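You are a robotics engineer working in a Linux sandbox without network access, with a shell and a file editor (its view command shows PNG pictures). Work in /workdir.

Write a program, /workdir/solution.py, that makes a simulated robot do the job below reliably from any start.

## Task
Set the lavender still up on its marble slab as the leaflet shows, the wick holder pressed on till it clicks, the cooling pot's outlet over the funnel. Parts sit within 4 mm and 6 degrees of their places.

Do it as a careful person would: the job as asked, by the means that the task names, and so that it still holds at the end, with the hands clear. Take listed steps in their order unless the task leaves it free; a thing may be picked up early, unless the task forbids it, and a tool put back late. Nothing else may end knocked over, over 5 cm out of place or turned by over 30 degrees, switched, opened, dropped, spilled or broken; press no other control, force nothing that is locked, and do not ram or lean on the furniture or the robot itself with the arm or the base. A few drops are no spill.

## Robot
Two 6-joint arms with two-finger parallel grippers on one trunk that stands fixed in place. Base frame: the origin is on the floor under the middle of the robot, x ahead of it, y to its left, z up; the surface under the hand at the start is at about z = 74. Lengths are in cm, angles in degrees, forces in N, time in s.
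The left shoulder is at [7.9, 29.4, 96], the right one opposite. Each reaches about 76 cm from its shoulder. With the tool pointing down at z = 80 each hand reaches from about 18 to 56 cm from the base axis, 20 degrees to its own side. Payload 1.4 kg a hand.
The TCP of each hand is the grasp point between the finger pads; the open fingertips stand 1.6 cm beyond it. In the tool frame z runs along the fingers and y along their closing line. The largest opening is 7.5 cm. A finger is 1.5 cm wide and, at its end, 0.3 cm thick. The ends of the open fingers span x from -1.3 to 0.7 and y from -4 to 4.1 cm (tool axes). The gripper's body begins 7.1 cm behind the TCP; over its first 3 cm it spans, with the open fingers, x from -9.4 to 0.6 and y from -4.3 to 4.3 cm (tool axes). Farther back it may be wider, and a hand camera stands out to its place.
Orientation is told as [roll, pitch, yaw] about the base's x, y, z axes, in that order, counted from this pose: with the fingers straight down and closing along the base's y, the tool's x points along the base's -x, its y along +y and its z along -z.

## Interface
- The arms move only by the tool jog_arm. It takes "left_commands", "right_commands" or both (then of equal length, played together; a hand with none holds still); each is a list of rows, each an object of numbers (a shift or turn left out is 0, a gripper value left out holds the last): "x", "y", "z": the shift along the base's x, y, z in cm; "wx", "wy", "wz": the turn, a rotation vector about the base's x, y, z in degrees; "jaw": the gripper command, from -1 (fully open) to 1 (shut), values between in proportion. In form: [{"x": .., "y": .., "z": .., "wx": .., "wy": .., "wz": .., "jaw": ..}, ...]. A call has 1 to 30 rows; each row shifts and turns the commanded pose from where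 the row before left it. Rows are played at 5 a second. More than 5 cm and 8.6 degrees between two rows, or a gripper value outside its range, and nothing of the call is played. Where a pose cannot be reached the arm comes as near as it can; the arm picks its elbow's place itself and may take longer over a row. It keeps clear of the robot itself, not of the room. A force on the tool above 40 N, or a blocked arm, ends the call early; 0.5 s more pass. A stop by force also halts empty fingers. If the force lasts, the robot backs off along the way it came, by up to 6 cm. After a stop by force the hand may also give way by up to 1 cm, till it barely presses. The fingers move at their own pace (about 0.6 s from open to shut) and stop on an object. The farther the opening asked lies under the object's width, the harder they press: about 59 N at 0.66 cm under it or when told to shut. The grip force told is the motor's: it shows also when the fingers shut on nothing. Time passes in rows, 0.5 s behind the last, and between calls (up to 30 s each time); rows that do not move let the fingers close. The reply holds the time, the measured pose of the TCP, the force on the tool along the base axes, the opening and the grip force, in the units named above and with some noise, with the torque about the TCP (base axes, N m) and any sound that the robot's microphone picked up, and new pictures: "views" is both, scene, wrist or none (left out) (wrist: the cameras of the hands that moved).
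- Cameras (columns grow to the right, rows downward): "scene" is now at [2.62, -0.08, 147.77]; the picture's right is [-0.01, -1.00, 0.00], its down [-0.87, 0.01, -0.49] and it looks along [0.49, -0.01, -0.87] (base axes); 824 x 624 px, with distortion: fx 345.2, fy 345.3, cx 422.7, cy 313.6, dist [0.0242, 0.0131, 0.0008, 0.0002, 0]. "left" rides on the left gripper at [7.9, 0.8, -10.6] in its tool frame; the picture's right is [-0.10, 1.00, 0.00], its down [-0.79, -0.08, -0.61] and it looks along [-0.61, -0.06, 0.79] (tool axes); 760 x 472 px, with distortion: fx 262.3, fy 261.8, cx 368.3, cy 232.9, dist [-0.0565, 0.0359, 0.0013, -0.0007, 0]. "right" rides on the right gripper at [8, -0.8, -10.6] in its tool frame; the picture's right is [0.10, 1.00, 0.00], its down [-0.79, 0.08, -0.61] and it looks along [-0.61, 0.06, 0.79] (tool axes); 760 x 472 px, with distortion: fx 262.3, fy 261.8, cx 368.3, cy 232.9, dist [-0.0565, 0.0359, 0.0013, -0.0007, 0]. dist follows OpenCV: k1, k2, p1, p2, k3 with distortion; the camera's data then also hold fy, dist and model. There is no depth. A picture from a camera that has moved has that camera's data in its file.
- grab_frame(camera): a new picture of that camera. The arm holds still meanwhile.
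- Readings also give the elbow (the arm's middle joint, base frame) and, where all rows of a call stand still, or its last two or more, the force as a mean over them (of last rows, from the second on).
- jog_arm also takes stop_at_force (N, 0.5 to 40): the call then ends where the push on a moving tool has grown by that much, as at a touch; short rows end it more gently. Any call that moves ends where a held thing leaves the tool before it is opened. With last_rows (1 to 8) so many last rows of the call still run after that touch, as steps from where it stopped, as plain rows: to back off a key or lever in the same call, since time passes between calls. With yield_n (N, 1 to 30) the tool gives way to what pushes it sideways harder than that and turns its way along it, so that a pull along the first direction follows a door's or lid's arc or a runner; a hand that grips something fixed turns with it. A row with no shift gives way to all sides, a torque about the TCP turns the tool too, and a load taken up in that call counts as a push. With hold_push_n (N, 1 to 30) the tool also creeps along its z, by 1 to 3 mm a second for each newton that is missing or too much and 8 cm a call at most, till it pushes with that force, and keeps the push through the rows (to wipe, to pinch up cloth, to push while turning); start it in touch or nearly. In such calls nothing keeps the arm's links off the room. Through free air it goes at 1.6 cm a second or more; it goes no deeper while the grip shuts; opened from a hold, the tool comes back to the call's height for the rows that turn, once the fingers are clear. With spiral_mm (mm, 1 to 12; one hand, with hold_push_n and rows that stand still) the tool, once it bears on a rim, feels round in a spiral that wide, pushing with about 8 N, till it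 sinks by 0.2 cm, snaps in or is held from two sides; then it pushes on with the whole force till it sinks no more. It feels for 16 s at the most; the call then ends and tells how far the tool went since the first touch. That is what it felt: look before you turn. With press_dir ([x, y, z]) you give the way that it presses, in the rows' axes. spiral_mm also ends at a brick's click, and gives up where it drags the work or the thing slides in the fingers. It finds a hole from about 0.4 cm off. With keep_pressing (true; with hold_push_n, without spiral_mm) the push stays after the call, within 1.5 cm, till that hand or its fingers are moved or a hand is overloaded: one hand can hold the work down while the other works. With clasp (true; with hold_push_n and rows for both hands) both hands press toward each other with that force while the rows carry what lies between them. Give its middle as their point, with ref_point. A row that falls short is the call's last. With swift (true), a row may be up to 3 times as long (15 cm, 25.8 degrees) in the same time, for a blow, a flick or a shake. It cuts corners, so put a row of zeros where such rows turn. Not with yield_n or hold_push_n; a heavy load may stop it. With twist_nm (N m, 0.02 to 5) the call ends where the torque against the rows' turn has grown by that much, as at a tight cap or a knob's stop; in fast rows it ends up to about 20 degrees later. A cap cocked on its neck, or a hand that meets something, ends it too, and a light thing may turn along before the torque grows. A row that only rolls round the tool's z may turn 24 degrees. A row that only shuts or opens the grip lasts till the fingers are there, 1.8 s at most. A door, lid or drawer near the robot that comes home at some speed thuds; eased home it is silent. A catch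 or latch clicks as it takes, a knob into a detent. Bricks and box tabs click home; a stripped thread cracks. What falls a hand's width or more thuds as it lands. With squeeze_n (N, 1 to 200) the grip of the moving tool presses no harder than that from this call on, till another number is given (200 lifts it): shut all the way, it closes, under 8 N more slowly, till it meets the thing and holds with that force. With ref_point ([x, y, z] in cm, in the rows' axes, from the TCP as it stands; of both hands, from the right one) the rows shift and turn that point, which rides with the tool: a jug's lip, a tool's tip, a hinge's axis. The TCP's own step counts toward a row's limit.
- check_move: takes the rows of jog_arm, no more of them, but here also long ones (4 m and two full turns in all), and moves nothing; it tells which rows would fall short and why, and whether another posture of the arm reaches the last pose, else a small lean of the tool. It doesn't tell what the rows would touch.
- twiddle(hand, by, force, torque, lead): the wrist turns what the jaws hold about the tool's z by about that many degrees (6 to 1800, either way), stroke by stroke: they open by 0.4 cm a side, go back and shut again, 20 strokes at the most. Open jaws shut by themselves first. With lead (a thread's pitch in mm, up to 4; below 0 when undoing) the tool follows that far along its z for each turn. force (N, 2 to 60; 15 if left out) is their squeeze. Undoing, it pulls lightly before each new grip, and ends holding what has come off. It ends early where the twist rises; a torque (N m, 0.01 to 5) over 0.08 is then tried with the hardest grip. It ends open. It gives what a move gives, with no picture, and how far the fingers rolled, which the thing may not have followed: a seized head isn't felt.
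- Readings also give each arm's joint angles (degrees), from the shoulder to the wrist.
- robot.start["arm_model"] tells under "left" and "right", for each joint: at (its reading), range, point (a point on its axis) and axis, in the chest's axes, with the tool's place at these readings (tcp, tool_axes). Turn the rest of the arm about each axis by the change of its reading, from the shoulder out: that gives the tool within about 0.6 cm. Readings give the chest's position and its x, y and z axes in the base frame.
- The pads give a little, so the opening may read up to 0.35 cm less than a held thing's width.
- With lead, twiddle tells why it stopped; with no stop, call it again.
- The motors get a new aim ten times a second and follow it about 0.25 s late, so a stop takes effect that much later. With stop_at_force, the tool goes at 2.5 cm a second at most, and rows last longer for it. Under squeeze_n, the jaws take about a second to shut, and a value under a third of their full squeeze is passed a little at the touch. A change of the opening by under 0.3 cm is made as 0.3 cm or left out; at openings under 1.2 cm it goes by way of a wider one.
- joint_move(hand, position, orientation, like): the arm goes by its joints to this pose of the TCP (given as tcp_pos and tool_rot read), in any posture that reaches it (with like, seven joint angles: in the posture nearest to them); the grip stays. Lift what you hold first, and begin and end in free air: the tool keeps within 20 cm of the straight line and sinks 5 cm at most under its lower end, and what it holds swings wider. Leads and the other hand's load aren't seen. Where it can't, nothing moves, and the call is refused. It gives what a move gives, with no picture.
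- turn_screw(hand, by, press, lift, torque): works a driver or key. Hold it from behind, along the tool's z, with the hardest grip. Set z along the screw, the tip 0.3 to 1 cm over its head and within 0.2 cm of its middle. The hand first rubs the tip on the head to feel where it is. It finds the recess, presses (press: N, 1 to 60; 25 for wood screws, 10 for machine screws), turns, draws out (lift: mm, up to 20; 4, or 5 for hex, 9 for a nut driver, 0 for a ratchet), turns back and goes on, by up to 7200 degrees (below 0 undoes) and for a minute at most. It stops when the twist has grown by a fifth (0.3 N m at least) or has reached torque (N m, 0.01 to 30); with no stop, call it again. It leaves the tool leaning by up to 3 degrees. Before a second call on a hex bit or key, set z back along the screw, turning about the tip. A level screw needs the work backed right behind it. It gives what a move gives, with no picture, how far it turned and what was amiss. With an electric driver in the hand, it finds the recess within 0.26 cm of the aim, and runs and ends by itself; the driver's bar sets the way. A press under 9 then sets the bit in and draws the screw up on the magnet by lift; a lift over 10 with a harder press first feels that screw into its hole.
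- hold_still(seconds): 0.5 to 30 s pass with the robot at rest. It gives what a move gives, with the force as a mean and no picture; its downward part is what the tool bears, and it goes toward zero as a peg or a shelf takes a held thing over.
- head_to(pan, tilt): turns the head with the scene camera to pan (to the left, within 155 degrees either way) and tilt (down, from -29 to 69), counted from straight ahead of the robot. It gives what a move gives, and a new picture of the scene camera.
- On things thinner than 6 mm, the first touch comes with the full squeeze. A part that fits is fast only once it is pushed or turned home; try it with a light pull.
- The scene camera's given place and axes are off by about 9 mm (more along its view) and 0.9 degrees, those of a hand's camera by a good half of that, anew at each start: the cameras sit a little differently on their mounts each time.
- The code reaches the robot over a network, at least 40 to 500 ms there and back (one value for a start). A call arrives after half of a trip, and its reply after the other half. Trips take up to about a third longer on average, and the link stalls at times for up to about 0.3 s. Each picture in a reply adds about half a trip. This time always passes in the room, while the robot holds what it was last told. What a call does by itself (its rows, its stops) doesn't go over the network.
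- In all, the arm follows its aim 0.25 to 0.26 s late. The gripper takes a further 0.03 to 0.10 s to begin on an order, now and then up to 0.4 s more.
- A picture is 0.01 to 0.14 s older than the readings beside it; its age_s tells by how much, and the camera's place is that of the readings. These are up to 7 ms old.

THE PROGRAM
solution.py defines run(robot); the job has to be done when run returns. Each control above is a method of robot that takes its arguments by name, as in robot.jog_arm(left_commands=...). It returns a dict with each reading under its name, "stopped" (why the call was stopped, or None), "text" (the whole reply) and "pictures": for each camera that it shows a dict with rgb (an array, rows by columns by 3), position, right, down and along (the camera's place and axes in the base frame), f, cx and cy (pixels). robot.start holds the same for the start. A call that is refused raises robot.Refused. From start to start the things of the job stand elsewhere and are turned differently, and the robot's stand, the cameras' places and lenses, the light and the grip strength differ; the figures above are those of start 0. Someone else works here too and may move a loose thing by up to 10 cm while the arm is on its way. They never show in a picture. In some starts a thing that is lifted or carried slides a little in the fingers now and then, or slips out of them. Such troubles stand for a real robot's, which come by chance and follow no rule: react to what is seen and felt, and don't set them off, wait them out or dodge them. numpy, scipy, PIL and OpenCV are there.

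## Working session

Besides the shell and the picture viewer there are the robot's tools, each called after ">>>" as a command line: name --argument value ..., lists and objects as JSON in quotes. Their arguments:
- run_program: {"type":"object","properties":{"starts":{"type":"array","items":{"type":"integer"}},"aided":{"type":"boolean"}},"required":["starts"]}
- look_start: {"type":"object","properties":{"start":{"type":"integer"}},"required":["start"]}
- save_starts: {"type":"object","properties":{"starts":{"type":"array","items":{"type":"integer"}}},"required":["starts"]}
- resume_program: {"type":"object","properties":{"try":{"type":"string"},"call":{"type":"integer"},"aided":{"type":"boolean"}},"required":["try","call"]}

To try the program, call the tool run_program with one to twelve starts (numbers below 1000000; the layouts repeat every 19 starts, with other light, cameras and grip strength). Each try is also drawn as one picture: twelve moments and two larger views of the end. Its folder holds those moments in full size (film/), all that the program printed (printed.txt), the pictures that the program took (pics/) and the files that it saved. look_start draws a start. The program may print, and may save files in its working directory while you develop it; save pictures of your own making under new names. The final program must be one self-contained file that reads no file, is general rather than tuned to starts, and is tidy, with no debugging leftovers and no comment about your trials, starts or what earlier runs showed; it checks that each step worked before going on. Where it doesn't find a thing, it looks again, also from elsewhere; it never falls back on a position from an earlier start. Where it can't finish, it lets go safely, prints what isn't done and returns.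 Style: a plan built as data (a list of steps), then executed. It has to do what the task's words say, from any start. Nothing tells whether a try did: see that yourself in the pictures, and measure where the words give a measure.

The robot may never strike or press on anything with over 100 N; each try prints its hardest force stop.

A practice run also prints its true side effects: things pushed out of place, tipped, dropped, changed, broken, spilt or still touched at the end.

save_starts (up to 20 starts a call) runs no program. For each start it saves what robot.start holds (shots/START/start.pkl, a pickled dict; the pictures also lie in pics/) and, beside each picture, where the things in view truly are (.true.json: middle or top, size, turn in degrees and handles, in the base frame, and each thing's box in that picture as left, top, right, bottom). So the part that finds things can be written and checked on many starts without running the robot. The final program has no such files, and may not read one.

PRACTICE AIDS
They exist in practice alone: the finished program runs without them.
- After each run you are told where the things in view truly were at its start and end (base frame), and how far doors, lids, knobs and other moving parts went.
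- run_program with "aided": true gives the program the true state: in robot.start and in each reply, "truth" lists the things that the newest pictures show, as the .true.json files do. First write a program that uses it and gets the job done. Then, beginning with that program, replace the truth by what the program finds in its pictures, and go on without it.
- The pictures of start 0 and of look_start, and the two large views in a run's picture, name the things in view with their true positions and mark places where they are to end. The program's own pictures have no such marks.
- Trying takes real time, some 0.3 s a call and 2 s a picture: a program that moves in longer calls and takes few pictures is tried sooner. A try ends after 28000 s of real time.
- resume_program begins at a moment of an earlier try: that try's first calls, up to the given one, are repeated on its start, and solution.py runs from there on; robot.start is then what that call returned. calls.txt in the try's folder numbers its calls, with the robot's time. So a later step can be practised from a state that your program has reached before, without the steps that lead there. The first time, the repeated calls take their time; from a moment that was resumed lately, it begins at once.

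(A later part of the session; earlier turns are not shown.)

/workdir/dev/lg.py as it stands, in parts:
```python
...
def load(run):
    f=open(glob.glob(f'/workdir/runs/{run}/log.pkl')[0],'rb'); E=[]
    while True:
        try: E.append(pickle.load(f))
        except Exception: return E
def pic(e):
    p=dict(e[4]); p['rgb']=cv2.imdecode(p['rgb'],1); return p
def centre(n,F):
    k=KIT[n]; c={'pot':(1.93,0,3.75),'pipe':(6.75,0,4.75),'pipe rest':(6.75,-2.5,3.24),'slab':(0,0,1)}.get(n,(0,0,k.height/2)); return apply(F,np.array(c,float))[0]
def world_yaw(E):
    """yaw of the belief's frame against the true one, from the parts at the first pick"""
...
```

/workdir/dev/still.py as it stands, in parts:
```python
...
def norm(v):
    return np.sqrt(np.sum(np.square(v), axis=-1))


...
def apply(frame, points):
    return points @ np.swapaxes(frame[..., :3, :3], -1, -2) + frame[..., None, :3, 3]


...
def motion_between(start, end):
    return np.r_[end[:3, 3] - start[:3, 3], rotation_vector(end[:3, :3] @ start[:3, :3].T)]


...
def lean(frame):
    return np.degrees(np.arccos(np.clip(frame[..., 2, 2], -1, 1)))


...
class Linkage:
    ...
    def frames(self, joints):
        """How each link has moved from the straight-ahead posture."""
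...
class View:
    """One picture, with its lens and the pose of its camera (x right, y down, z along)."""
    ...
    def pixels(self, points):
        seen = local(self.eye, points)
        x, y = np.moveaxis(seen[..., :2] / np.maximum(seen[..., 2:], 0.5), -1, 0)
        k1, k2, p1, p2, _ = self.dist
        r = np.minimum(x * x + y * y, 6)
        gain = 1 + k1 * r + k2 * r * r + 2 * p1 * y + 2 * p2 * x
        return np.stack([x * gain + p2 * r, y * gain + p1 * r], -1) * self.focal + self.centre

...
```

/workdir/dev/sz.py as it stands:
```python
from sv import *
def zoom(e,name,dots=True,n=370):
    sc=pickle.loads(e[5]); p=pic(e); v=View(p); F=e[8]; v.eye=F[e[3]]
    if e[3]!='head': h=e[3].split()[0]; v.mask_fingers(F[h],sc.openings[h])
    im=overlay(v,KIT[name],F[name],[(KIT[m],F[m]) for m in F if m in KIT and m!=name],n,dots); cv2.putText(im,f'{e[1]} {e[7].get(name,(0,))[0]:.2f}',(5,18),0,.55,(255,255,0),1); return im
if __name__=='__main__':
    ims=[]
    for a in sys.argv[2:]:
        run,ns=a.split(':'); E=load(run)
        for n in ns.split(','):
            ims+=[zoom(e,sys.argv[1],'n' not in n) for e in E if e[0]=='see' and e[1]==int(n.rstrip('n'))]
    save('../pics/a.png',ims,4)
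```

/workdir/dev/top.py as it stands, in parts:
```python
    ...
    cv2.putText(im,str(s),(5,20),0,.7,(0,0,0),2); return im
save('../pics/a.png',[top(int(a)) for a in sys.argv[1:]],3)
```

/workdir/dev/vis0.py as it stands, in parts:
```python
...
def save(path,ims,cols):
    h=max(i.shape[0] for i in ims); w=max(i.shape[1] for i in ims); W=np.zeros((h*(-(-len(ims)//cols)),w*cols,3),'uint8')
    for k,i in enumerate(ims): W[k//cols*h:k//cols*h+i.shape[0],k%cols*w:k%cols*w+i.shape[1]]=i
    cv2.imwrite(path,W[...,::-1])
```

View /workdir/pics/a.png

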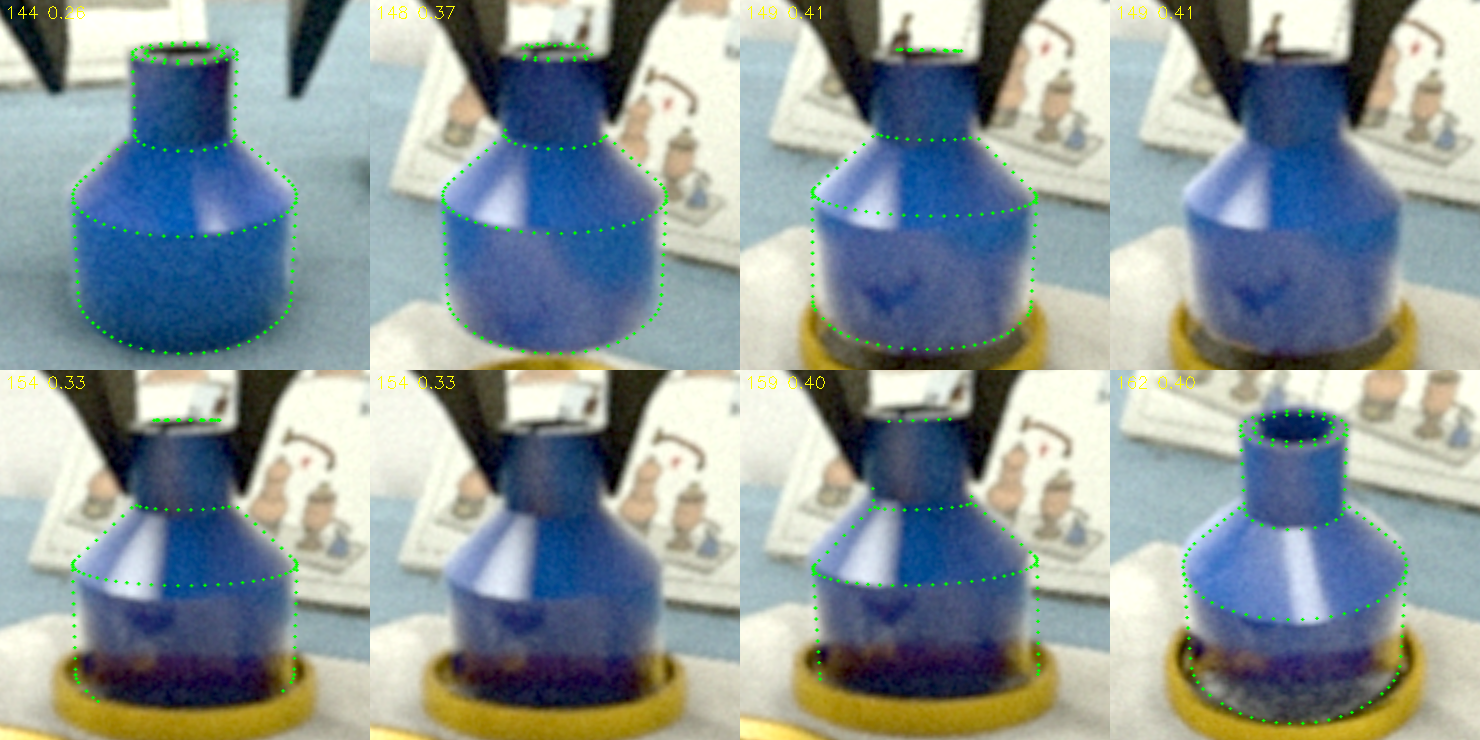

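```bash
cd /workdir/dev && export OMP_NUM_THREADS=1 OPENBLAS_NUM_THREADS=1; cat > held.py <<'EOF'
from lg import *
for run in sys.argv[1:]:
    E=load(run); W=world_yaw(E); print('==',run); line=''; last=None
    for e in E:
        if e[0]=='see':
            _,n,step,cam,p,before,doubts,Q,F,T,stack=e
            if step not in T or step not in F or cam=='head': continue
            sc=pickle.loads(before); held=sc.carriers.get(step)
            if step!=last: print(line); line=f'{step[:6]:6}'; last=step
            st=next(s for s in PLAN if s.part==step); ref=st.onto if st.onto in T and 'place' in stack else None
            o=f' {n}{"H" if held else ""} q{Q.get(step,(0,))[0]*100:.0f} t{T[step].get("tilt")}/{lean(F[step]):.0f}'
            if ref:
                d=W@(centre(step,F[step])-centre(ref,F[ref]))-(np.array(T[step]['centre'])-T[ref]['centre']); o+=f' e{norm(d[:2])*10:.0f},{d[2]*10:.0f}'
            if held and (T[step].get('tilt',0)>2 or lean(F[step])>2.5): o+='!!'
            line+=o+' |'
        if e[0]=='print': line+=' ['+e[3][:50]+']'
    print(line)
EOF
python held.py 013_start0 013_start1 013_start3 013_start5 | cut -c1-900
```

```text
== 013_start0

burner 27 q47 t0/0 | 28 q64 t0/0 | 31H q71 t0/0 | 32H q68 t1/0 e2,-0 | 33H q76 t1/0 e1,0 | 38H q68 t1/0 e2,0 | 41 q67 t0/0 e2,-0 |
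wick h 43 q69 t0/0 | 44 q64 t0/0 | 50H q61 t0/1 | 51H q58 t1/0 e0,0 | 52H q61 t0/1 e1,0 | 53H q67 t0/0 e0,0 | 59 q61 t0/0 e0,-0 |
trivet 61 q63 t0/0 | 62 q62 t0/0 | 65H q64 t2/2 | 66H q62 t1/1 e0,0 | 67H q61 t0/0 e1,0 | 70H q58 t0/0 e0,0 | 73 q63 t0/0 e0,-0 |
boiler 75 q73 t0/0 | 76 q67 t0/0 | 79H q69 t0/1 | 80H q49 t0/0 e1,1 | 81H q49 t1/0 e1,1 | 85H q47 t1/1 e1,2 | 88H q47 t1/1 e2,2 | 91H q48 t1/0 e2,1 | 95 q56 t0/0 e0,1 |
column 97 q72 t0/0 | 98 q67 t0/0 | 101H q61 t1/1 | 102H q53 t0/0 e1,-1 | 103H q52 t0/0 e0,-1 | 105H q49 t0/0 e1,-1 | 108 q53 t0/0 e1,0 |
sieve  110 q58 t0/0 | 111 q62 t0/0 | 114H q50 t0/0 | 115H q45 t1/0 e1,0 | 116H q49 t1/0 e1,-0 | 120H q67 t1/0 e1,-0 | 122 q66 t0/0 e1,-1 |
dome   124 q61 t0/0 | 125 q59 t0/0 | 128H q57 t0/0 | 129H q60 t1/0 e0,0 | 130H q60 t1/0 e0,-0 | 134H q60 t0/0 e0,-0 | 138 q64 t0/0 e0,-0 |
flask  142 q1 t0/0 | [Trouble with the flask: the flask is not where it ] 149 q65 t0/0 | 150 q51 t0/0 | 153H q48 t0/0 | 154H q58 t0/1 e1,0 | 155H q59 t1/1 e1,1 | 160H q56 t1/1 e0,1 | 163 q58 t0/0 e1,-0 |
funnel 165 q73 t0/0 | 166 q77 t0/0 | 169H q69 t0/0 | 170H q54 t0/0 e1,0 | 171H q49 t0/0 e0,-0 | 172H q52 t0/0 e1,1 | 174 q66 t0/0 e1,1 |
pedest 176 q64 t0/0 | 177 q63 t0/0 | 181H q60 t0/0 | 182H q58 t1/1 e1,1 | 183H q52 t0/0 e0,0 | 187H q53 t0/0 e1,0 | 191 q51 t0/0 e1,-0 |
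pot    193 q49 t0/0 | 194 q62 t0/0 | 198H q68 t1/1 | 200H q58 t1/1 e2,1 | 201H q57 t1/0 e1,1 | 204H q60 t0/0 e1,1 | 207 q72 t0/0 e1,1 |
coil   209 q46 t0/0 | 210 q51 t0/0 | 213H q62 t1/1 | 214H q55 t1/0 e1,1 | 215H q53 t1/0 e1,1 | 223H q63 t0/1 e2,0 | 226 q59 t0/0 e1,0 |
pipe   228 q52 t0/0 | 229 q40 t0/0 | 232H q51 t0/1 | 233H q53 t1/1 e2,1 | 234H q54 t1/2 e2,2 | 236H q57 t1/0 e2,1 | 240 q49 t0/0 e0,1 |
thermo 242 q58 t0/0 | 243 q61 t0/0 | 247H q71 t1/1 | 248H q78 t1/1 e1,1 | 249H q71 t1/0 e1,0 | 254H q74 t1/1 e1,-0 | 256 q55 t0/0 e1,-1 | [The still is set up.]
== 013_start1

burner 27 q59 t0/0 | 28 q57 t0/0 | 31H q67 t0/0 | 32H q54 t1/0 e1,1 | 33H q67 t1/0 e1,1 | 35H q66 t1/1 e1,-0 | 38 q58 t0/0 e1,-0 |
wick h 40 q64 t0/0 | 41 q61 t0/0 | 46H q56 t0/0 | 47H q60 t1/1 e1,0 | 48H q60 t3/0 e1,1!! | 51H q64 t3/1 e0,2!! | 60 q51 t2/0 e0,-0 |
trivet 62 q58 t0/0 | 63 q54 t0/0 | 66H q53 t1/1 | 67H q50 t0/0 e1,0 | 68H q51 t0/0 e0,1 | 70H q53 t0/0 e1,0 | 73 q55 t0/0 e1,-0 |
boiler 75 q46 t0/0 | 76 q53 t0/0 | 79H q50 t0/0 | 80H q50 t1/1 e1,1 | 81H q56 t0/1 e1,1 | 84H q58 t0/0 e1,1 | 87 q53 t0/0 e1,1 |
column 89 q58 t0/0 | 90 q55 t0/0 | 93H q46 t0/1 | 94H q44 t0/0 e0,0 | 95H q48 t0/0 e1,1 | 97H q50 t0/0 e0,1 | 100 q47 t0/0 e1,1 |
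sieve  102 q49 t0/0 | 103 q42 t0/0 | 106H q41 t0/1 | 107H q54 t1/1 e1,0 | 108H q53 t1/0 e1,-0 | 113H q69 t1/0 e1,0 | 116 q74 t0/0 e1,-0 |
dome   118 q60 t0/0 | 119 q53 t0/0 | 122H q56 t0/1 | 123H q47 t1/0 e1,0 | 124H q42 t1/1 e0,0 | 125H q44 t0/0 e1,0 | 128 q56 t0/0 e1,-0 |
flask  132 q57 t0/0 | 133 q53 t0/0 | 136H q45 t0/0 | 137H q56 t1/0 e2,3 | 138H q55 t1/1 e2,2 | 139H q54 t0/0 e1,1 | 141 q51 t0/0 e0,-0 |
funnel 143 q80 t0/0 | 144 q75 t0/0 | 148H q60 t0/0 | 149H q55 t0/0 e1,0 | 150H q54 t0/0 e1,0 | 152H q50 t12/13 e1,-1!! | 155 q54 t0/0 e1,1 |
pedest 157 q70 t0/0 | 158 q64 t0/0 | 161H q68 t0/0 | 162H q61 t0/0 e1,1 | 163H q59 t0/0 e1,0 | 167H q57 t0/0 e1,1 | 170 q55 t0/0 e1,-0 |
pot    172 q64 t0/0 | 173 q69 t0/0 | 176H q74 t1/1 | 177H q63 t1/0 e1,1 | 178H q67 t1/0 e1,1 | 179H q63 t0/0 e1,0 | 182 q65 t0/0 e1,1 |
coil   184 q57 t0/0 | 185 q59 t0/0 | 188H q57 t0/1 | 189H q52 t0/0 e1,1 | 190H q54 t1/1 e1,1 | 195H q63 t0/1 e2,1 | 198 q63 t0/0 e1,0 |
pipe   200 q42 t0/0 | 201 q42 t0/0 | 206H q53 t1/1 | 207H q54 t1/0 e0,2 | 208H q53 t1/0 e1,1 | 210H q63 t1/0 e1,1 | 214 q56 t0/1 e1,1 |
thermo 216 q45 t0/0 | 217 q42 t0/0 | 220H q76 t0/0 | 221H q83 t0/0 e1,-1 | 222H q84 t0/0 e1,-1 | 224H q80 t0/0 e1,-1 | 227 q56 t0/1 e0,-1 | [The still is set up.]
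== 013_start3

burner 27 q53 t0/0 | 28 q58 t0/0 | 31H q60 t0/0 | 32H q58 t1/1 e1,0 | 33H q49 t1/0 e1,1 | 35H q68 t0/0 e0,0 | 38 q58 t0/0 e0,-0 |
wick h 40 q58 t0/0 | 41 q64 t0/0 | 47H q55 t0/1 | 48H q51 t1/0 e1,0 | 49H q54 t1/0 e0,0 | 53H q53 t2/0 e0,-1 | 61 q59 t0/1 e0,1 |
trivet 63 q52 t0/0 | 64 q50 t0/0 | 67H q50 t2/1 | 68H q45 t1/0 e0,1 | 69H q46 t0/0 e0,0 | 73H q47 t0/0 e0,-0 | 77 q47 t0/0 e0,-0 |
boiler 79 q41 t0/0 | 80 q38 t0/0 | 83H q46 t0/1 | 84H q49 t1/0 e0,1 | 85H q48 t1/0 e0,1 | 88H q47 t1/0 e0,0 | 91 q52 t0/0 e0,1 |
column 93 q50 t0/0 | 94 q51 t0/0 | 97H q53 t0/0 | 98H q46 t1/0 e1,1 | 99H q41 t1/0 e1,1 | 101H q48 t0/0 e1,1 | 104 q47 t0/0 e0,0 |
sieve  106 q55 t0/0 | 107 q46 t0/0 | 111H q47 t0/0 | 112H q56 t1/1 e1,-0 | 113H q51 t0/0 e1,0 | 120H q59 t0/1 e0,0 | 122 q62 t0/1 e1,0 |
dome   124 q55 t0/0 | 125 q53 t0/0 | 129H q53 t0/0 | 130H q46 t1/1 e1,1 | 131H q49 t1/0 e1,-0 | 136H q57 t1/0 e0,1 | 139 q59 t0/0 e1,-0 |
flask  143 q30 t0/0 | 144 q26 t0/0 | 147H q31 t1/0 | 148H q37 t0/0 e3,-1 | 149H q41 t0/9 e1,0!! | 154H q33 t9/0 e1,-0!! | 157H q35 t9/1 e1,-0!! | 159H q40 t9/2 e2,-3!! | 162 q40 t8/2 e3,-2 |
funnel 164 q48 t0/0 | 165 q32 t0/0 | [Trouble with the funnel: the funnel is not where i] 172 q22 t0/56 | [Trouble with the funnel: the funnel is not where i] 179 q18 t0/56 | 180 q16 t0/56 | [Trouble with the funnel: the funnel is not where i] [Trouble with the funnel: no arm can take the funne] 187 q23 t0/56 | [Trouble with the funnel: the funnel is not where i] 194 q47 t0/0 | 195 q31 t0/0 | [Trouble with the funnel: the funnel is not where i] 202 q22 t0/56 | 203 q17 t0/56 | [Trouble with the funnel: the funnel is not where i] 210 q21 t0/56 | 211 q15 t0/56 | [Trouble with the funnel: the funnel is not where i] [Stopped: the funnel does not get to its place.] [Not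 done: funnel onto flask, pedestal onto slab, p]
== 013_start5

burner 25 q34 t0/0 | 26 q38 t0/0 | 29H q60 t0/1 | 30H q58 t0/1 e2,-1 | 31H q58 t0/0 e1,0 | 34H q58 t0/1 e1,1 | 37H q61 t1/0 e0,1 | 39H q58 t1/0 e0,0 | 42H q57 t0/0 e0,1 | 47H q57 t1/0 e1,0 | 50H q58 t1/0 e1,1 | 53H q59 t1/0 e0,0 | 56H q59 t0/0 e1,1 | 61H q58 t1/0 e0,0 | 64H q58 t0/0 e1,-0 | 66H q65 t1/2 e2,-1 | 70 q54 t0/1 e0,0 |
wick h 72 q54 t0/0 | 73 q59 t0/0 | 76H q38 t0/0 | 77H q36 t1/1 e1,1 | 78H q43 t1/3 e1,1!! | 80H q41 t2/1 e1,1 | 88 q59 t1/0 e0,-0 |
trivet 90 q39 t0/0 | 91 q37 t0/0 | 94H q39 t1/1 | 95H q38 t1/1 e2,-1 | 96H q40 t1/0 e1,-1 | 100H q41 t0/0 e1,-1 | 103 q44 t0/0 e1,-1 |
boiler 105 q34 t0/0 | 106 q35 t0/0 | 109H q42 t0/1 | 110H q48 t0/1 e0,1 | 111H q51 t1/0 e0,1 | 113H q52 t0/0 e1,2 | 116 q47 t0/1 e1,1 |
column 120 q56 t0/0 | 121 q68 t0/0 | 124H q63 t1/1 | 125H q62 t2/1 e3,1 | 126H q57 t1/0 e1,-0 | 129H q74 t1/0 e1,0 | 133 q39 t0/0 e0,0 |
sieve  137 q26 t0/0 | 138 q27 t0/0 | 141H q47 t0/1 | 142H q38 t1/1 e1,1 | 143H q42 t1/0 e1,0 | 150H q64 t1/0 e1,1 | 152 q56 t0/0 e1,-1 |
dome   156 q56 t0/0 | 157 q49 t0/0 | 160H q61 t0/0 | 161H q62 t1/1 e0,-0 | 162H q58 t1/0 e0,0 | 167H q58 t1/1 e0,-0 | 170H q58 t0/0 e1,-0 | 173H q59 t0/0 e1,-1 | 177 q58 t0/0 e3,-3 |
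flask  183 q38 t0/0 | 184 q40 t0/0 | 189H q39 t1/4!! | 190H q28 t4/0 e2,1!! | 191H q30 t4/0 e3,0!! | 193H q41 t5/2 e1,-0!! | 196H q36 t4/0 e1,1!! | 199H q42 t4/1 e1,-0!! | 202H q37 t4/0 e1,1!! | 204H q39 t3/1 e1,0!! | 207H q38 t2/16 e7,-4!! | 210H q36 t14/10 e2,-0!! | 213H q40 t4/10 e7,-4!! | 218H q26 t13/1 e7,-5!! | 222 q26 t17/3 e2,-5 |
funnel 224 q68 t0/0 | 225 q46 t0/0 | 229H q37 t1/0 | 230H q38 t1/2 e1,5 | 231H q32 t6/3 e9,7!! | 235H q40 t11/14 e1,4!! | 238H q40 t1/1 e1,4 | 243H q43 t6/4 e10,6!! | 246H q44 t3/0 e1,4!! | 251H q44 t7/4 e9,6!! | 254H q47 t3/0 e1,4!! | 259H q44 t7/4 e10,6!! | 262H q46 t3/0 e2,4!! | 267H q43 t7/3 e8,6!! | 270H q46 t3/0 e1,4!! | 275H q43 t7/4 e11,6!! | [Trouble with the funnel: the funnel does not go in] 279H q47 t2/1 e4,2 | 280H q47 t2/1 e5,2 | 285H q48 t3/1 e4,1!! | 287 q50 t0/1 e5,4 | 289 q68 t0/1 | 290 q51 t0/1 | 293H q32 t0/1 | 294H q29 t1/0 e4,2 | 295H q30 t1/0 e4,1 | 298H q29 t4/3 e9,3!! | 301H q31 t2/1 e4,2 | 305H q31 t4/3 e12,4!! | 308H q32 t2/0 e4,1 | 313H q34 t5/3 e11,3!! | 316 q8 t58/0 e108,59 | [Trouble with the funnel: the funnel is not where i] 323 q53 t58/58 | 324 q52 t58/58 | 330H q77 t58/61!! | 331H q72 t4/0 e6,-2!! | 332H q70 t4/0 e5,-1!! | 334H q65 t6/3 e11,1!! | 337H q
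```

```bash
cd /workdir/dev && export OMP_NUM_THREADS=1 OPENBLAS_NUM_THREADS=1; python lg.py 013_start5 22 70 | cut -c1-230; python sz.py funnel 013_start3:164,165,165n,170,170n,172,194,195
```

```text
22 t55 r159 tour/go/catch_up 0r  [43.1  -5.31 98.23] F [3. 2. 1.] w 7.5 
23 t59 r169 tour/go/travel 17r  [ 33.42 -21.38  94.47] F [0. 0. 2.] w 7.5 
   see23 sla57 tri50 pot39 boi35 ped49 bur45 fun43 the33
PLAN burner onto slab right cost 0.9 pitch 15
24 t61 r174 pick/go/catch_up 0r  [ 33.41 -21.39  94.45] F [0. 0. 1.] w 7.5 
25 t65 r185 pick/go/travel 16r  [26.74  1.74 80.4 ] F [0. 0. 2.] w 6.4 
   see25 sie25 wic32 bur34 | true-sla [-21.7  16.5   0.6] err [0.2  0.2  0.04] tilt 0/0.0
26 t67 r192 pick/glide 7r  [27.23  2.25 76.84] F [1. 1. 2.] w 6.4 
   see26 sie13 wic34 bur38 | true-sla [-21.7  16.5   0.6] err [0.2  0.2  0.04] tilt 0/0.0
27 t69 r195 pick/glide 4r  [27.29  2.26 76.15] F [-0.  0.  2.] w 6.4 
28 t71 r200 pick/set_opening 1r {'squeeze_n': 60.0} [27.28  2.28 76.14] F [-1.  1.  7.] w 4.29 
29 t73 r207 pick/glide 7r  [27.37  2.23 80.81] F [-0. -0. -4.] w 4.29 
   load 0.61
   see29 boi27 sie13 bur60 | true-sla [-21.9  16.6   5.1] err [0.39 0.17 0.11] tilt 0/0.7
30 t77 r223 place/carry/go/travel 14r  [ 45.18 -23.32  80.08] F [0. 1. 2.] w 4.28 
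   load 0.67
   see30 sla38 pip60 pip40 boi46 coi28 bur58 | true-sla [-3.9 -8.8  4.9] err [ 0.21  0.07 -0.06] tilt 0/0.5
31 t79 r233 place/lower/glide 5r  [ 45.49 -23.18  78.47] F [-0. -0.  2.] w 4.28 
   load 0.68
   see31 sla41 pip55 coi27 bur58 | true-sla [-3.5 -8.9  3.2] err [0.13 0.06 0.03] tilt 0/0.2
32 t81 r238 place/lower/trim/trim 3r  [ 45.51 -22.97  78.48] F [ 1. -1.  0.] w 4.28 
33 t82 r243 place/lower/trim/trim 3r  [ 45.52 -23.06  78.47] F [-0.  0. -0.] w 4.28 
34 t84 r252 place/lower/glide 6r  [ 45.64 -23.03  77.5 ] F [-1. -0.  3.] w 4.28 
   see34 sla40 pip55 coi22 bur58 | true-sla [-3.4 -8.8  2.3] err [0.07 0.05 0.06] tilt 0/0.5
35 t86 r262 place/lower/glide 4r  [ 45.64 -22.99  77.47] F [-0. -1.  8.] w 4.28 
36 t87 r267 place/glide 4r  [ 45.81 -23.05  79.16] F [-1.  0. -4.] w 4.28 
37 t89 r273 place/lower/glide 5r  [ 45.43 -23.11  78.5 ] F [-1.  1.  3.] w 4.28 
   see37 sla41 pip59 coi33 bur61 | true-sla [-3.6 -8.7  3.3] err [0.02 0.03 0.06] tilt 1/0.2
38 t91 r280 place/lower/trim/trim 3r  [ 45.69 -23.16  78.09] F [-5. -0.  2.] w 4.28 
39 t92 r287 place/lower/glide 5r  [ 45.67 -23.26  77.45] F [0. 1. 7.] w 4.28 
   see39 sla42 pip54 coi30 bur58 | true-sla [-3.4 -8.7  2.3] err [ 0.04 -0.01  0.03] tilt 1/0.2
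40 t94 r293 place/lower/glide 4r  [ 45.66 -23.2   77.46] F [-0.  0.  9.] w 4.28 
41 t96 r298 place/glide 4r  [ 45.76 -23.18  79.24] F [ 1.  0. -3.] w 4.28 
42 t97 r304 place/lower/glide 5r  [ 45.58 -22.96  78.43] F [1. 0. 2.] w 4.28 
   see42 sla43 pip55 coi28 bur57 | true-sla [-3.4 -8.7  3.2] err [ 0.02 -0.01  0.08] tilt 0/0.5
43 t99 r311 place/lower/trim/trim 3r  [ 45.98 -22.8   78.02] F [-4. -0.  0.] w 4.28 
44 t100 r315 place/lower/trim/trim 3r  [ 46.04 -22.89  78.05] F [ 0. -0. -1.] w 4.28 
45 t102 r319 place/lower/trim/trim 4r  [ 45.75 -22.67  78.02] F [ 0. -0. -0.] w 4.28 
46 t103 r323 place/lower/trim/trim 3r  [ 45.82 -22.82  78.03] F [-2.  1. -1.] w 4.28 
47 t104 r330 place/lower/glide 5r  [ 45.6  -22.95  77.48] F [-1.  0.  6.] w 4.28 
   see47 sla44 pip59 coi30 bur57 | true-sla [-3.4 -8.8  2.3] err [0.04 0.05 0.02] tilt 1/0.5
48 t106 r337 place/lower/glide 4r  [ 45.65 -22.92  77.47] F [-5. -2.  5.] w 4.28 
49 t108 r341 place/glide 4r  [ 45.87 -22.96  79.19] F [-0. -1. -3.] w 4.28 
50 t109 r347 place/lower/glide 5r  [ 45.57 -23.15  78.52] F [0. 1. 2.] w 4.28 
   see50 sla42 pip56 coi34 bur58 | true-sla [-3.5 -8.7  3.3] err [0.09 0.04 0.06] tilt 1/0.3
51 t111 r354 place/lower/trim/trim 3r  [ 45.42 -23.42  78.06] F [-2.  0.  1.] w 4.28 
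52 t112 r358 place/lower/trim/trim 3r  [ 45.6  -23.38  78.09] F [-1. -1. -0.] w 4.28 
53 t114 r366 place/lower/glide 5r  [ 45.75 -23.35  77.46] F [-0.  1.  5.] w 4.28 
   see53 sla40 pip53 coi37 bur59 | true-sla [-3.3 -8.8  2.3] err [0.04 0.01 0.02] tilt 1/0.3
54 t116 r376 place/lower/glide 4r  [ 45.75 -23.27  77.46] F [-1.  1.  8.] w 4.28 
55 t118 r383 place/glide 4r  [ 45.93 -23.23  79.18] F [-0.  0. -3.] w 4.28 
56 t119 r390 place/lower/glide 5r  [ 45.41 -22.99  78.44] F [-0.  1.  1.] w 4.28 
   see56 sla43 pip57 coi29 bur59 | true-sla [-3.6 -8.8  3.2] err [0.07 0.05 0.06] tilt 0/0.0
57 t121 r398 place/lower/trim/trim 3r  [ 45.28 -22.84  78.07] F [-2. -1.  1.] w 4.28 
58 t122 r402 place/lower/trim/trim 3r  [ 45.31 -22.82  77.89] F [ 0. -1. -0.] w 4.28 
59 t123 r406 place/lower/trim/trim 3r  [ 45.67 -22.91  78.55] F [ 3.  2. -2.] w 4.28 
60 t124 r411 place/lower/trim/trim 3r  [ 45.4  -22.92  78.04] F [0. 0. 1.] w 4.28 
61 t126 r421 place/lower/glide 6r  [ 45.58 -22.98  77.47] F [-0. -1.  5.] w 4.28 
   see61 sla41 pip55 coi30 bur58 | true-sla [-3.4 -8.7  2.3] err [ 0.04 -0.01  0.03] tilt 1/0.3
62 t128 r430 place/lower/glide 4r  [ 45.59 -22.94  77.48] F [ 0. -1.  9.] w 4.28 
63 t130 r435 place/glide 4r  [ 45.73 -23.    79.11] F [ 0. -0. -3.] w 4.28 
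64 t131 r440 place/lower/glide 5r  [ 45.54 -23.18  78.36] F [-1.  0.  2.] w 4.28 
   see64 sla43 pip56 coi24 bur58 | true-sla [-3.5 -8.7  3.2] err [ 0.06 -0.03 -0.01] tilt 0/0.4
65 t133 r446 place/lower/trim/trim 3r  [ 45.93 -23.24  77.95] F [-4.  0.  0.] w 4.28 
66 t134 r452 place/lower/glide 5r  [ 45.9  -23.16  77.45] F [-1.  1.  8.] w 4.28 
   see66 sla40 pip55 coi28 bur65 | true-sla [-3.1 -8.7  2.3] err [ 0.16  0.06 -0.09] tilt 1/1.6
67 t136 r458 place/lower/glide 3r  [ 45.92 -23.14  77.49] F [-6. -0.  3.] w 4.28 
68 t138 r462 place/release/push 4r  [ 45.92 -23.11  77.52] F [-5. -1.  2.] w 4.28 
69 t138 r465 place/release/set_opening 1r  [ 46.11 -23.46  77.61] F [-3. -0.  2.] w 6.38 
70 t140 r470 place/release/glide 7r  [ 46.17 -23.58  82.18] F [ 0.  0. -4.] w 6.38 
   see70 sla47 pip61 pip38 coi36 boi41 bur54 | true-sla [-3.2 -8.7  2. ] err [-0.   -0.04  0.02] tilt 0/1.0
PLAN wick holder onto burner right cost 1.4 pitch 25
```

View /workdir/pics/a.png

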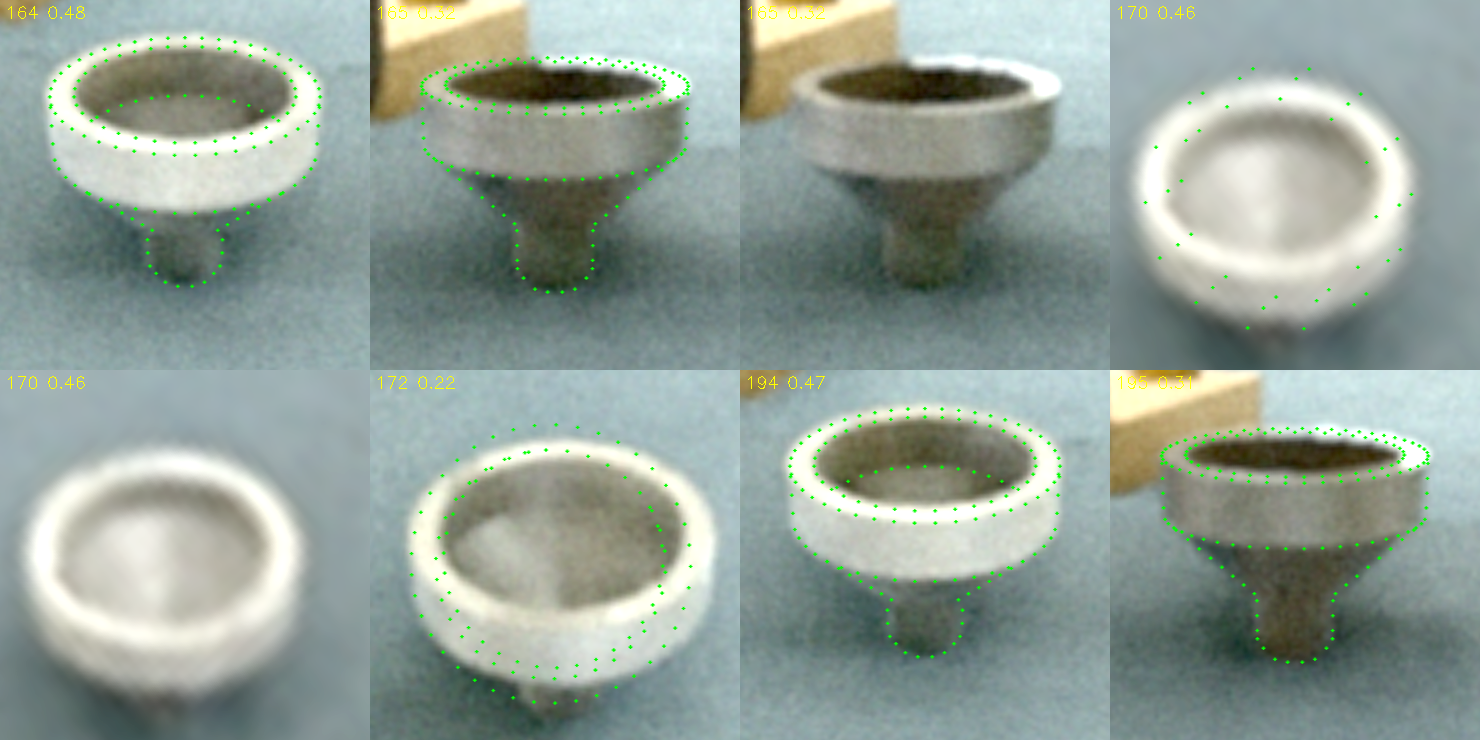

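```bash
cd /workdir/dev && export OMP_NUM_THREADS=1 OPENBLAS_NUM_THREADS=1; cat > t10.py <<'EOF'
from lg import *
for run in sys.argv[1:]:
    E=load(run); print(run)
    plan={}
    for e in E:
        if e[0]=='plan': plan[e[2]]=e[3]
        if e[0]=='see' and e[10].split('/')[1:3]==['pick','watch']:
            n=e[2]; F=e[8]; h=e[3].split()[0]; t=plan[n]
            rel=np.linalg.inv(F[n])@F[h]
            tips=apply(rel,np.array([(-0.52,0,1.58),(0.48,0,1.56)]))
            want=apply(t.tool,np.array([(-0.52,0,1.58),(0.48,0,1.56)]))
            print(f'  {n:12} pitch {180-lean(t.tool):.0f} tips z {tips[:,2].min():.2f} want {want[:,2].min():.2f} pad off', (apply(rel,PAD)-apply(t.tool,PAD))[0].round(2))
EOF
python t10.py 013_start5 013_start3 013_start0; python sz.py burner 013_start5:26n,29,29n,34,34n,39n,66n,70
```

```text
013_start5
  burner       pitch 15 tips z 0.96 want 1.07 pad off [ 0.02 -0.02 -0.11]
  wick holder  pitch 25 tips z 0.45 want 0.37 pad off [-0.08 -0.    0.08]
  trivet       pitch 15 tips z 4.49 want 4.42 pad off [-0.06 -0.03  0.07]
  boiler       pitch 35 tips z 6.05 want 5.97 pad off [-0.05 -0.06  0.09]
  column       pitch 56 tips z 3.61 want 3.71 pad off [-0.   -0.05 -0.11]
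  sieve        pitch 25 tips z 4.48 want 4.72 pad off [ 0.1   0.13 -0.25]
  dome         pitch 61 tips z 5.21 want 5.26 pad off [-0.02 -0.02 -0.05]
  flask        pitch 42 tips z 3.92 want 3.76 pad off [-0.08  0.1   0.16]
  funnel       pitch 25 tips z 1.78 want 1.72 pad off [0.02 0.06 0.07]
  funnel       pitch 25 tips z 1.37 want 1.72 pad off [-0.04 -0.08 -0.35]
  funnel       pitch 50 tips z 1.92 want 1.71 pad off [ 0.05 -0.03  0.2 ]
  funnel       pitch 25 tips z 1.70 want 1.72 pad off [ 0.04  0.04 -0.01]
013_start3
  burner       pitch 25 tips z 0.93 want 1.07 pad off [-0.1   0.13 -0.14]
  wick holder  pitch 15 tips z 0.43 want 0.37 pad off [0.11 0.01 0.07]
  trivet       pitch 15 tips z 4.39 want 4.42 pad off [ 0.07  0.01 -0.02]
  boiler       pitch 15 tips z 5.96 want 5.97 pad off [-0.01  0.02 -0.01]
  column       pitch 25 tips z 3.65 want 3.72 pad off [ 0.01  0.02 -0.07]
  sieve        pitch 25 tips z 4.77 want 4.72 pad off [-0.12  0.02  0.05]
  dome         pitch 35 tips z 5.36 want 5.27 pad off [0.04 0.03 0.1 ]
  flask        pitch 42 tips z 3.82 want 3.76 pad off [ 0.14 -0.02  0.05]
013_start0
  burner       pitch 15 tips z 1.04 want 1.07 pad off [-0.04  0.03 -0.03]
  wick holder  pitch 15 tips z 0.20 want 0.37 pad off [ 0.12  0.1  -0.17]
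  trivet       pitch 15 tips z 4.40 want 4.42 pad off [-0.06 -0.04 -0.  ]
  boiler       pitch 15 tips z 5.94 want 5.97 pad off [-0.03  0.07 -0.03]
  column       pitch 25 tips z 3.79 want 3.72 pad off [0.06 0.13 0.07]
  sieve        pitch 25 tips z 4.71 want 4.72 pad off [-0.    0.02 -0.01]
  dome         pitch 35 tips z 5.31 want 5.27 pad off [ 0.1  -0.08  0.05]
  flask        pitch 15 tips z 3.74 want 3.77 pad off [-0.07  0.06 -0.03]
  funnel       pitch 0 tips z 1.51 want 1.70 pad off [-0.12 -0.07 -0.19]
  pedestal     pitch 25 tips z 5.42 want 5.42 pad off [-0.07 -0.06  0.  ]
  pot          pitch 15 tips z 5.75 want 5.72 pad off [0.03 0.09 0.02]
  coil         pitch 25 tips z 8.66 want 8.62 pad off [-0.    0.02  0.04]
  pipe         pitch 42 tips z 8.18 want 8.16 pad off [ 0.09 -0.05  0.01]
  thermometer  pitch 42 tips z 0.98 want 1.01 pad off [-0.23  0.03 -0.04]
```

View /workdir/pics/a.png

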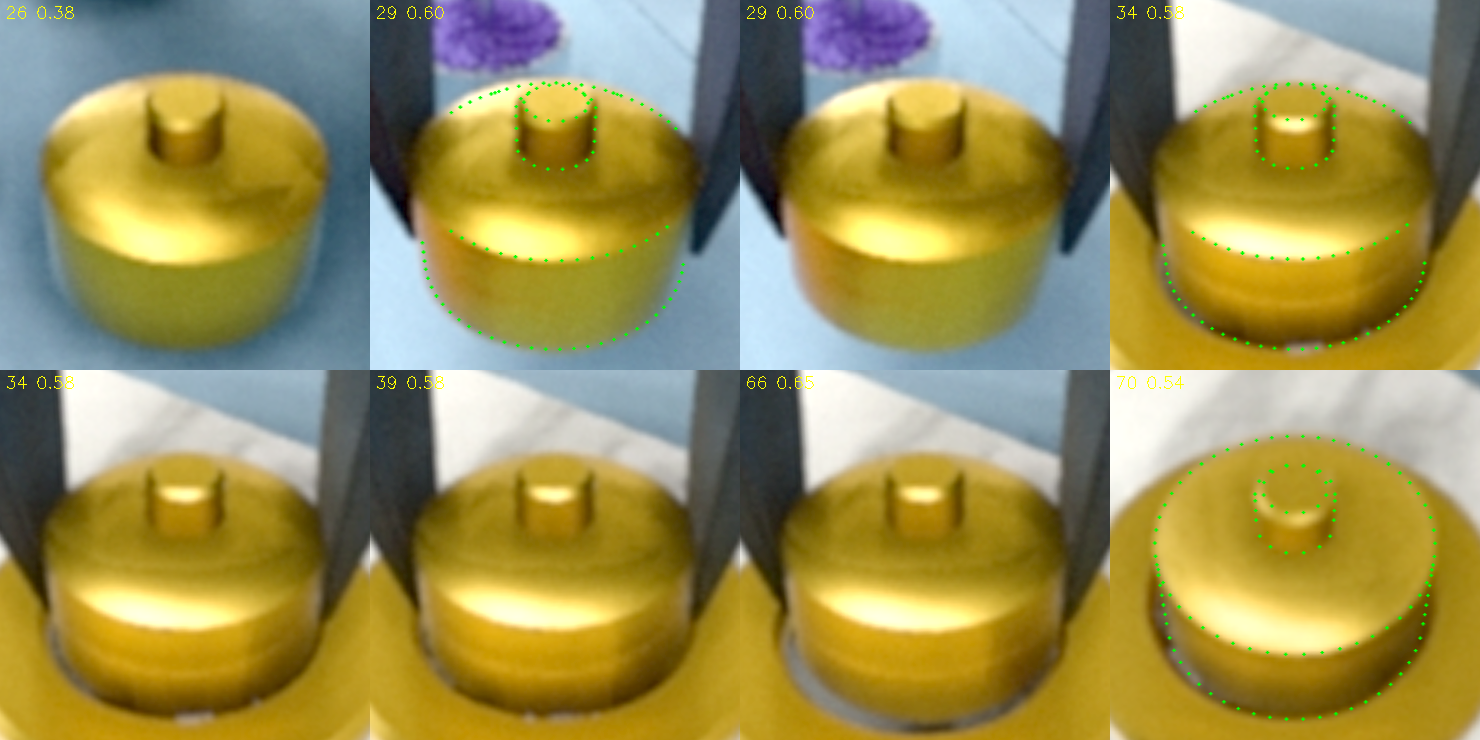

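```bash
cd /workdir/dev && export OMP_NUM_THREADS=1 OPENBLAS_NUM_THREADS=1; cat > t11.py <<'EOF'
from lg import *
ims=[]
for run,ns in (('013_start5',(26,29,34)),('013_start3',(28,31,35)),('013_start0',(28,31,38))):
    E=load(run)
    for e in E:
        if e[0]=='see' and e[1] in ns:
            sc=pickle.loads(e[5]); h=e[3].split()[0]; p=pic(e); v=View(p); F=e[8]; v.eye=F[e[3]]
            print(run,e[1],h,motion_between(MOUNTS[h],sc.frames[e[3]])*np.repeat([1,57.3],3), sc.openings[h])
            k=3.5; im=cv2.resize((255*(p['rgb']/255)**.6).astype('uint8'),None,fx=k,fy=k,interpolation=cv2.INTER_CUBIC)
            for s in (1,-1):
                for q in v.pixels(apply(F[h],(FINGER+[0,sc.openings[h]/2,0])*[1,s,1])): cv2.circle(im,tuple(int(x) for x in ((q+.5)*k-.5)),2,(255,0,0),-1)
            c=v.pixels(apply(F[h],np.array([0,0,1.])))[0]*k
            im=im[int(c[1]-150):int(c[1]+170),int(c[0]-260):int(c[0]+260)][::-1,::-1].copy(); cv2.putText(im,f'{run} {e[1]}',(5,18),0,.55,(255,255,0),1); ims.append(im)
save('../pics/a.png',ims,3)
EOF
python t11.py; python lg.py 013_start5 71 89 | cut -c1-200; python lg.py 013_start3 26 38 | cut -c1-200
```

```text
013_start5 26 right [ 0.01 -0.12  0.2   0.01  0.14  0.01] 6.4
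013_start5 29 right [ 0.02 -0.12  0.2   0.01  0.13  0.02] 4.29
013_start5 34 right [ 0.02 -0.12  0.19  0.02  0.14  0.02] 4.28
013_start3 28 left [ 0.17  0.64 -0.28 -0.17  0.17  0.12] 6.4
013_start3 31 left [ 0.16  0.64 -0.29 -0.18  0.24  0.12] 4.26
013_start3 35 left [ 0.22  0.59 -0.24 -0.36 -0.1   0.07] 4.26
013_start0 28 left [-0.24  0.37  0.31  0.09 -0.11  0.1 ] 6.4
013_start0 31 left [-0.23  0.37  0.33  0.1  -0.22  0.09] 4.26
013_start0 38 left [-0.22  0.36  0.33  0.05 -0.26  0.07] 4.26
71 t142 r475 pick/go/catch_up 0r  [ 46.12 -23.59  82.22] F [ 0.  1. -4.] w 6.38 
72 t146 r482 pick/go/travel 16r  [29.98 21.77 80.56] F [-4. -9.  0.] w 4.08 
   see72 sie54 col22 dom30/12 wic54 | true-sla [-18.8  35.9  -0.1] err [-0.06  0.02  0.07] tilt 0/0.0
73 t149 r488 pick/glide 8r  [29.91 21.47 77.06] F [1. 1. 2.] w 4.08 
   see73 sie55 col28 dom3 wic59 | true-sla [-18.8  35.9  -0.1] err [-0.06 -0.    0.07] tilt 0/0.0
74 t151 r492 pick/glide 4r  [29.91 21.33 76.28] F [-1. -2.  4.] w 4.07 
75 t152 r494 pick/set_opening 1r {'squeeze_n': 60.0} [29.93 21.42 76.28] F [1. 0. 6.] w 2.0 
76 t154 r503 pick/glide 8r  [30.04 21.39 80.82] F [-0. -2. -3.] w 2.0 
   load 0.01
   see76 sie59 col21 dom6 wic38 | true-sla [-18.9  36.    4.2] err [ 0.11 -0.07  0.09] tilt 0/0.2
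77 t159 r527 place/carry/go/travel 20r  [ 45.44 -23.22  82.19] F [ 5.  1. -2.] w 1.99 
   load 0.12
   see77 sla55 bur60 boi39 sie36 col23 wic36 | true-bur [-0.2  0.2  4.5] err [ 0.08 -0.07  0.09] tilt 1/0.5
78 t162 r537 place/lower/glide 5r  [ 45.52 -23.22  80.79] F [0. 1. 3.] w 1.99 
   load 0.12
   see78 sla53 bur58 boi39 sie40 col24 wic43 | true-bur [0.  0.2 3.2] err [-0.01 -0.07  0.06] tilt 1/2.5
79 t163 r545 place/lower/trim/trim 3r  [ 45.58 -23.32  80.44] F [-2.  0.  1.] w 1.99 
80 t165 r555 place/lower/glide 6r  [ 45.5  -23.28  79.74] F [-1. -3. 12.] w 1.99 
   see80 sla55 bur49 boi38 sie42 col34 wic41 | true-bur [0.  0.  2.2] err [-0.01 -0.1   0.06] tilt 2/0.6
81 t167 r564 place/lower/press/push 4r  [ 45.42 -23.31  79.68] F [ 1. -1. 13.] w 1.99 
82 t169 r570 place/lower/press/push 4r  [ 45.35 -23.35  79.63] F [-2. -1. 14.] w 1.99 
83 t170 r577 place/lower/press/push 4r  [ 45.29 -23.35  79.55] F [ 0. -1. 17.] w 1.99 
84 t171 r582 place/lower/press/push 4r  [ 45.02 -23.39  79.35] F [ 1. -1. 19.] w 1.99 
85 t173 r588 place/lower/press/push 4r  [ 44.85 -23.4   78.89] F [ 0.  1. 22.] w 1.99 heard: snap
86 t174 r596 place/lower/press 5r  [ 45.61 -23.42  79.4 ] F [-0.  1. -4.] w 1.99 
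87 t175 r599 place/release/set_opening 1r  [ 45.71 -23.41  79.43] F [ 1.  0. -2.] w 4.09 
88 t177 r604 place/release/glide 7r  [ 45.66 -23.37  83.88] F [-0.  0. -3.] w 4.09 
   see88 sla57 bur59 boi40 sie32 col22 wic59 | true-bur [0.  0.  1.8] err [ 0.03  0.   -0.04] tilt 1/0.1
PLAN trivet onto slab right cost 0.9 pitch 15
89 t179 r610 pick/go/catch_up 0r  [ 45.69 -23.43  83.94] F [ 0.  1. -3.] w 4.09 
26 t75 r200 pick/go/catch_up 0r  [ 25.03  48.25 100.51] F [ 3.  0. -0.] w 7.5 
27 t80 r210 pick/go/travel 17r  [62.55 18.01 82.18] F [-10.   2.   0.] w 6.4 
   see27 sla51 boi48 dom41 pip74 pot45 fla34 the64 bur53 | true-sla [14.9 14.7  0.6] err [ 0.21 -0.09 -0.03] tilt 0/0.0
28 t83 r219 pick/glide 8r  [62.26 17.37 77.86] F [1. 0. 2.] w 6.4 
   see28 boi52 fla44 the61 bur58 | true-sla [14.9 14.7  0.6] err [ 0.16 -0.12 -0.04] tilt 0/0.0
29 t85 r225 pick/glide 4r  [62.15 17.36 77.03] F [1. 1. 3.] w 6.4 
30 t87 r231 pick/set_opening 1r {'squeeze_n': 60.0} [61.98 17.37 76.81] F [-5.  3.  4.] w 4.26 
31 t90 r241 pick/glide 8r  [62.11 17.43 81.75] F [-0. -0. -3.] w 4.26 
   load 0.44
   see31 sla51 boi46 dom34 pip67 fla34 the59 bur60 | true-sla [15.  14.7  5.1] err [ 0.17 -0.09 -0.03] tilt 0/0.3
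32 t95 r257 place/carry/go/travel 14r  [37.3   0.99 81.03] F [ 3. -4. -2.] w 4.26 
   load 0.37
   see32 sla50/8 tri47 pip69 boi39 pot59 fla36 dom37 the60 wic35 bur58 | true-sla [-9.3 -0.8  4.5] err [-0.07 -0.07  0.01] tilt 1/1.3
33 t98 r266 place/lower/glide 5r  [37.49  1.18 79.72] F [ 0. -0.  2.] w 4.26 
   load 0.24
   see33 sla53/9 tri47 pip59 boi41 fla33 dom46 the59 bur49 | true-sla [-9.  -0.6  3.3] err [-0.11 -0.09  0.07] tilt 1/0.5
34 t100 r274 place/lower/trim/trim 3r  [37.36  1.14 79.31] F [-1.  0.  1.] w 4.26 
35 t102 r284 place/lower/glide 6r  [37.17  0.88 78.49] F [-1. -0.  5.] w 4.26 
   see35 sla51 tri49 pip61 boi42 fla40 dom52 the53 bur68 | true-sla [-9.2 -0.8  2.1] err [-0.01  0.04  0.02] tilt 0/0.4
36 t105 r292 place/lower/glide 3r  [37.14  0.88 78.47] F [-0.  0.  4.] w 4.26 
37 t106 r296 place/release/set_opening 1r  [37.24  0.49 78.5 ] F [-2.  1.  4.] w 6.36 
38 t109 r303 place/release/glide 7r  [37.22  0.64 83.05] F [ 1.  0. -4.] w 6.36 
   see38 sla58 tri50 pip63 boi37 pot46 fla37 dom34 the61 wic45 bur58 | true-sla [-9.2 -0.8  2. ] err [-0.    0.01 -0.  ] tilt 0/0.1
PLAN wick holder onto burner left cost 1.0 pitch 15
```

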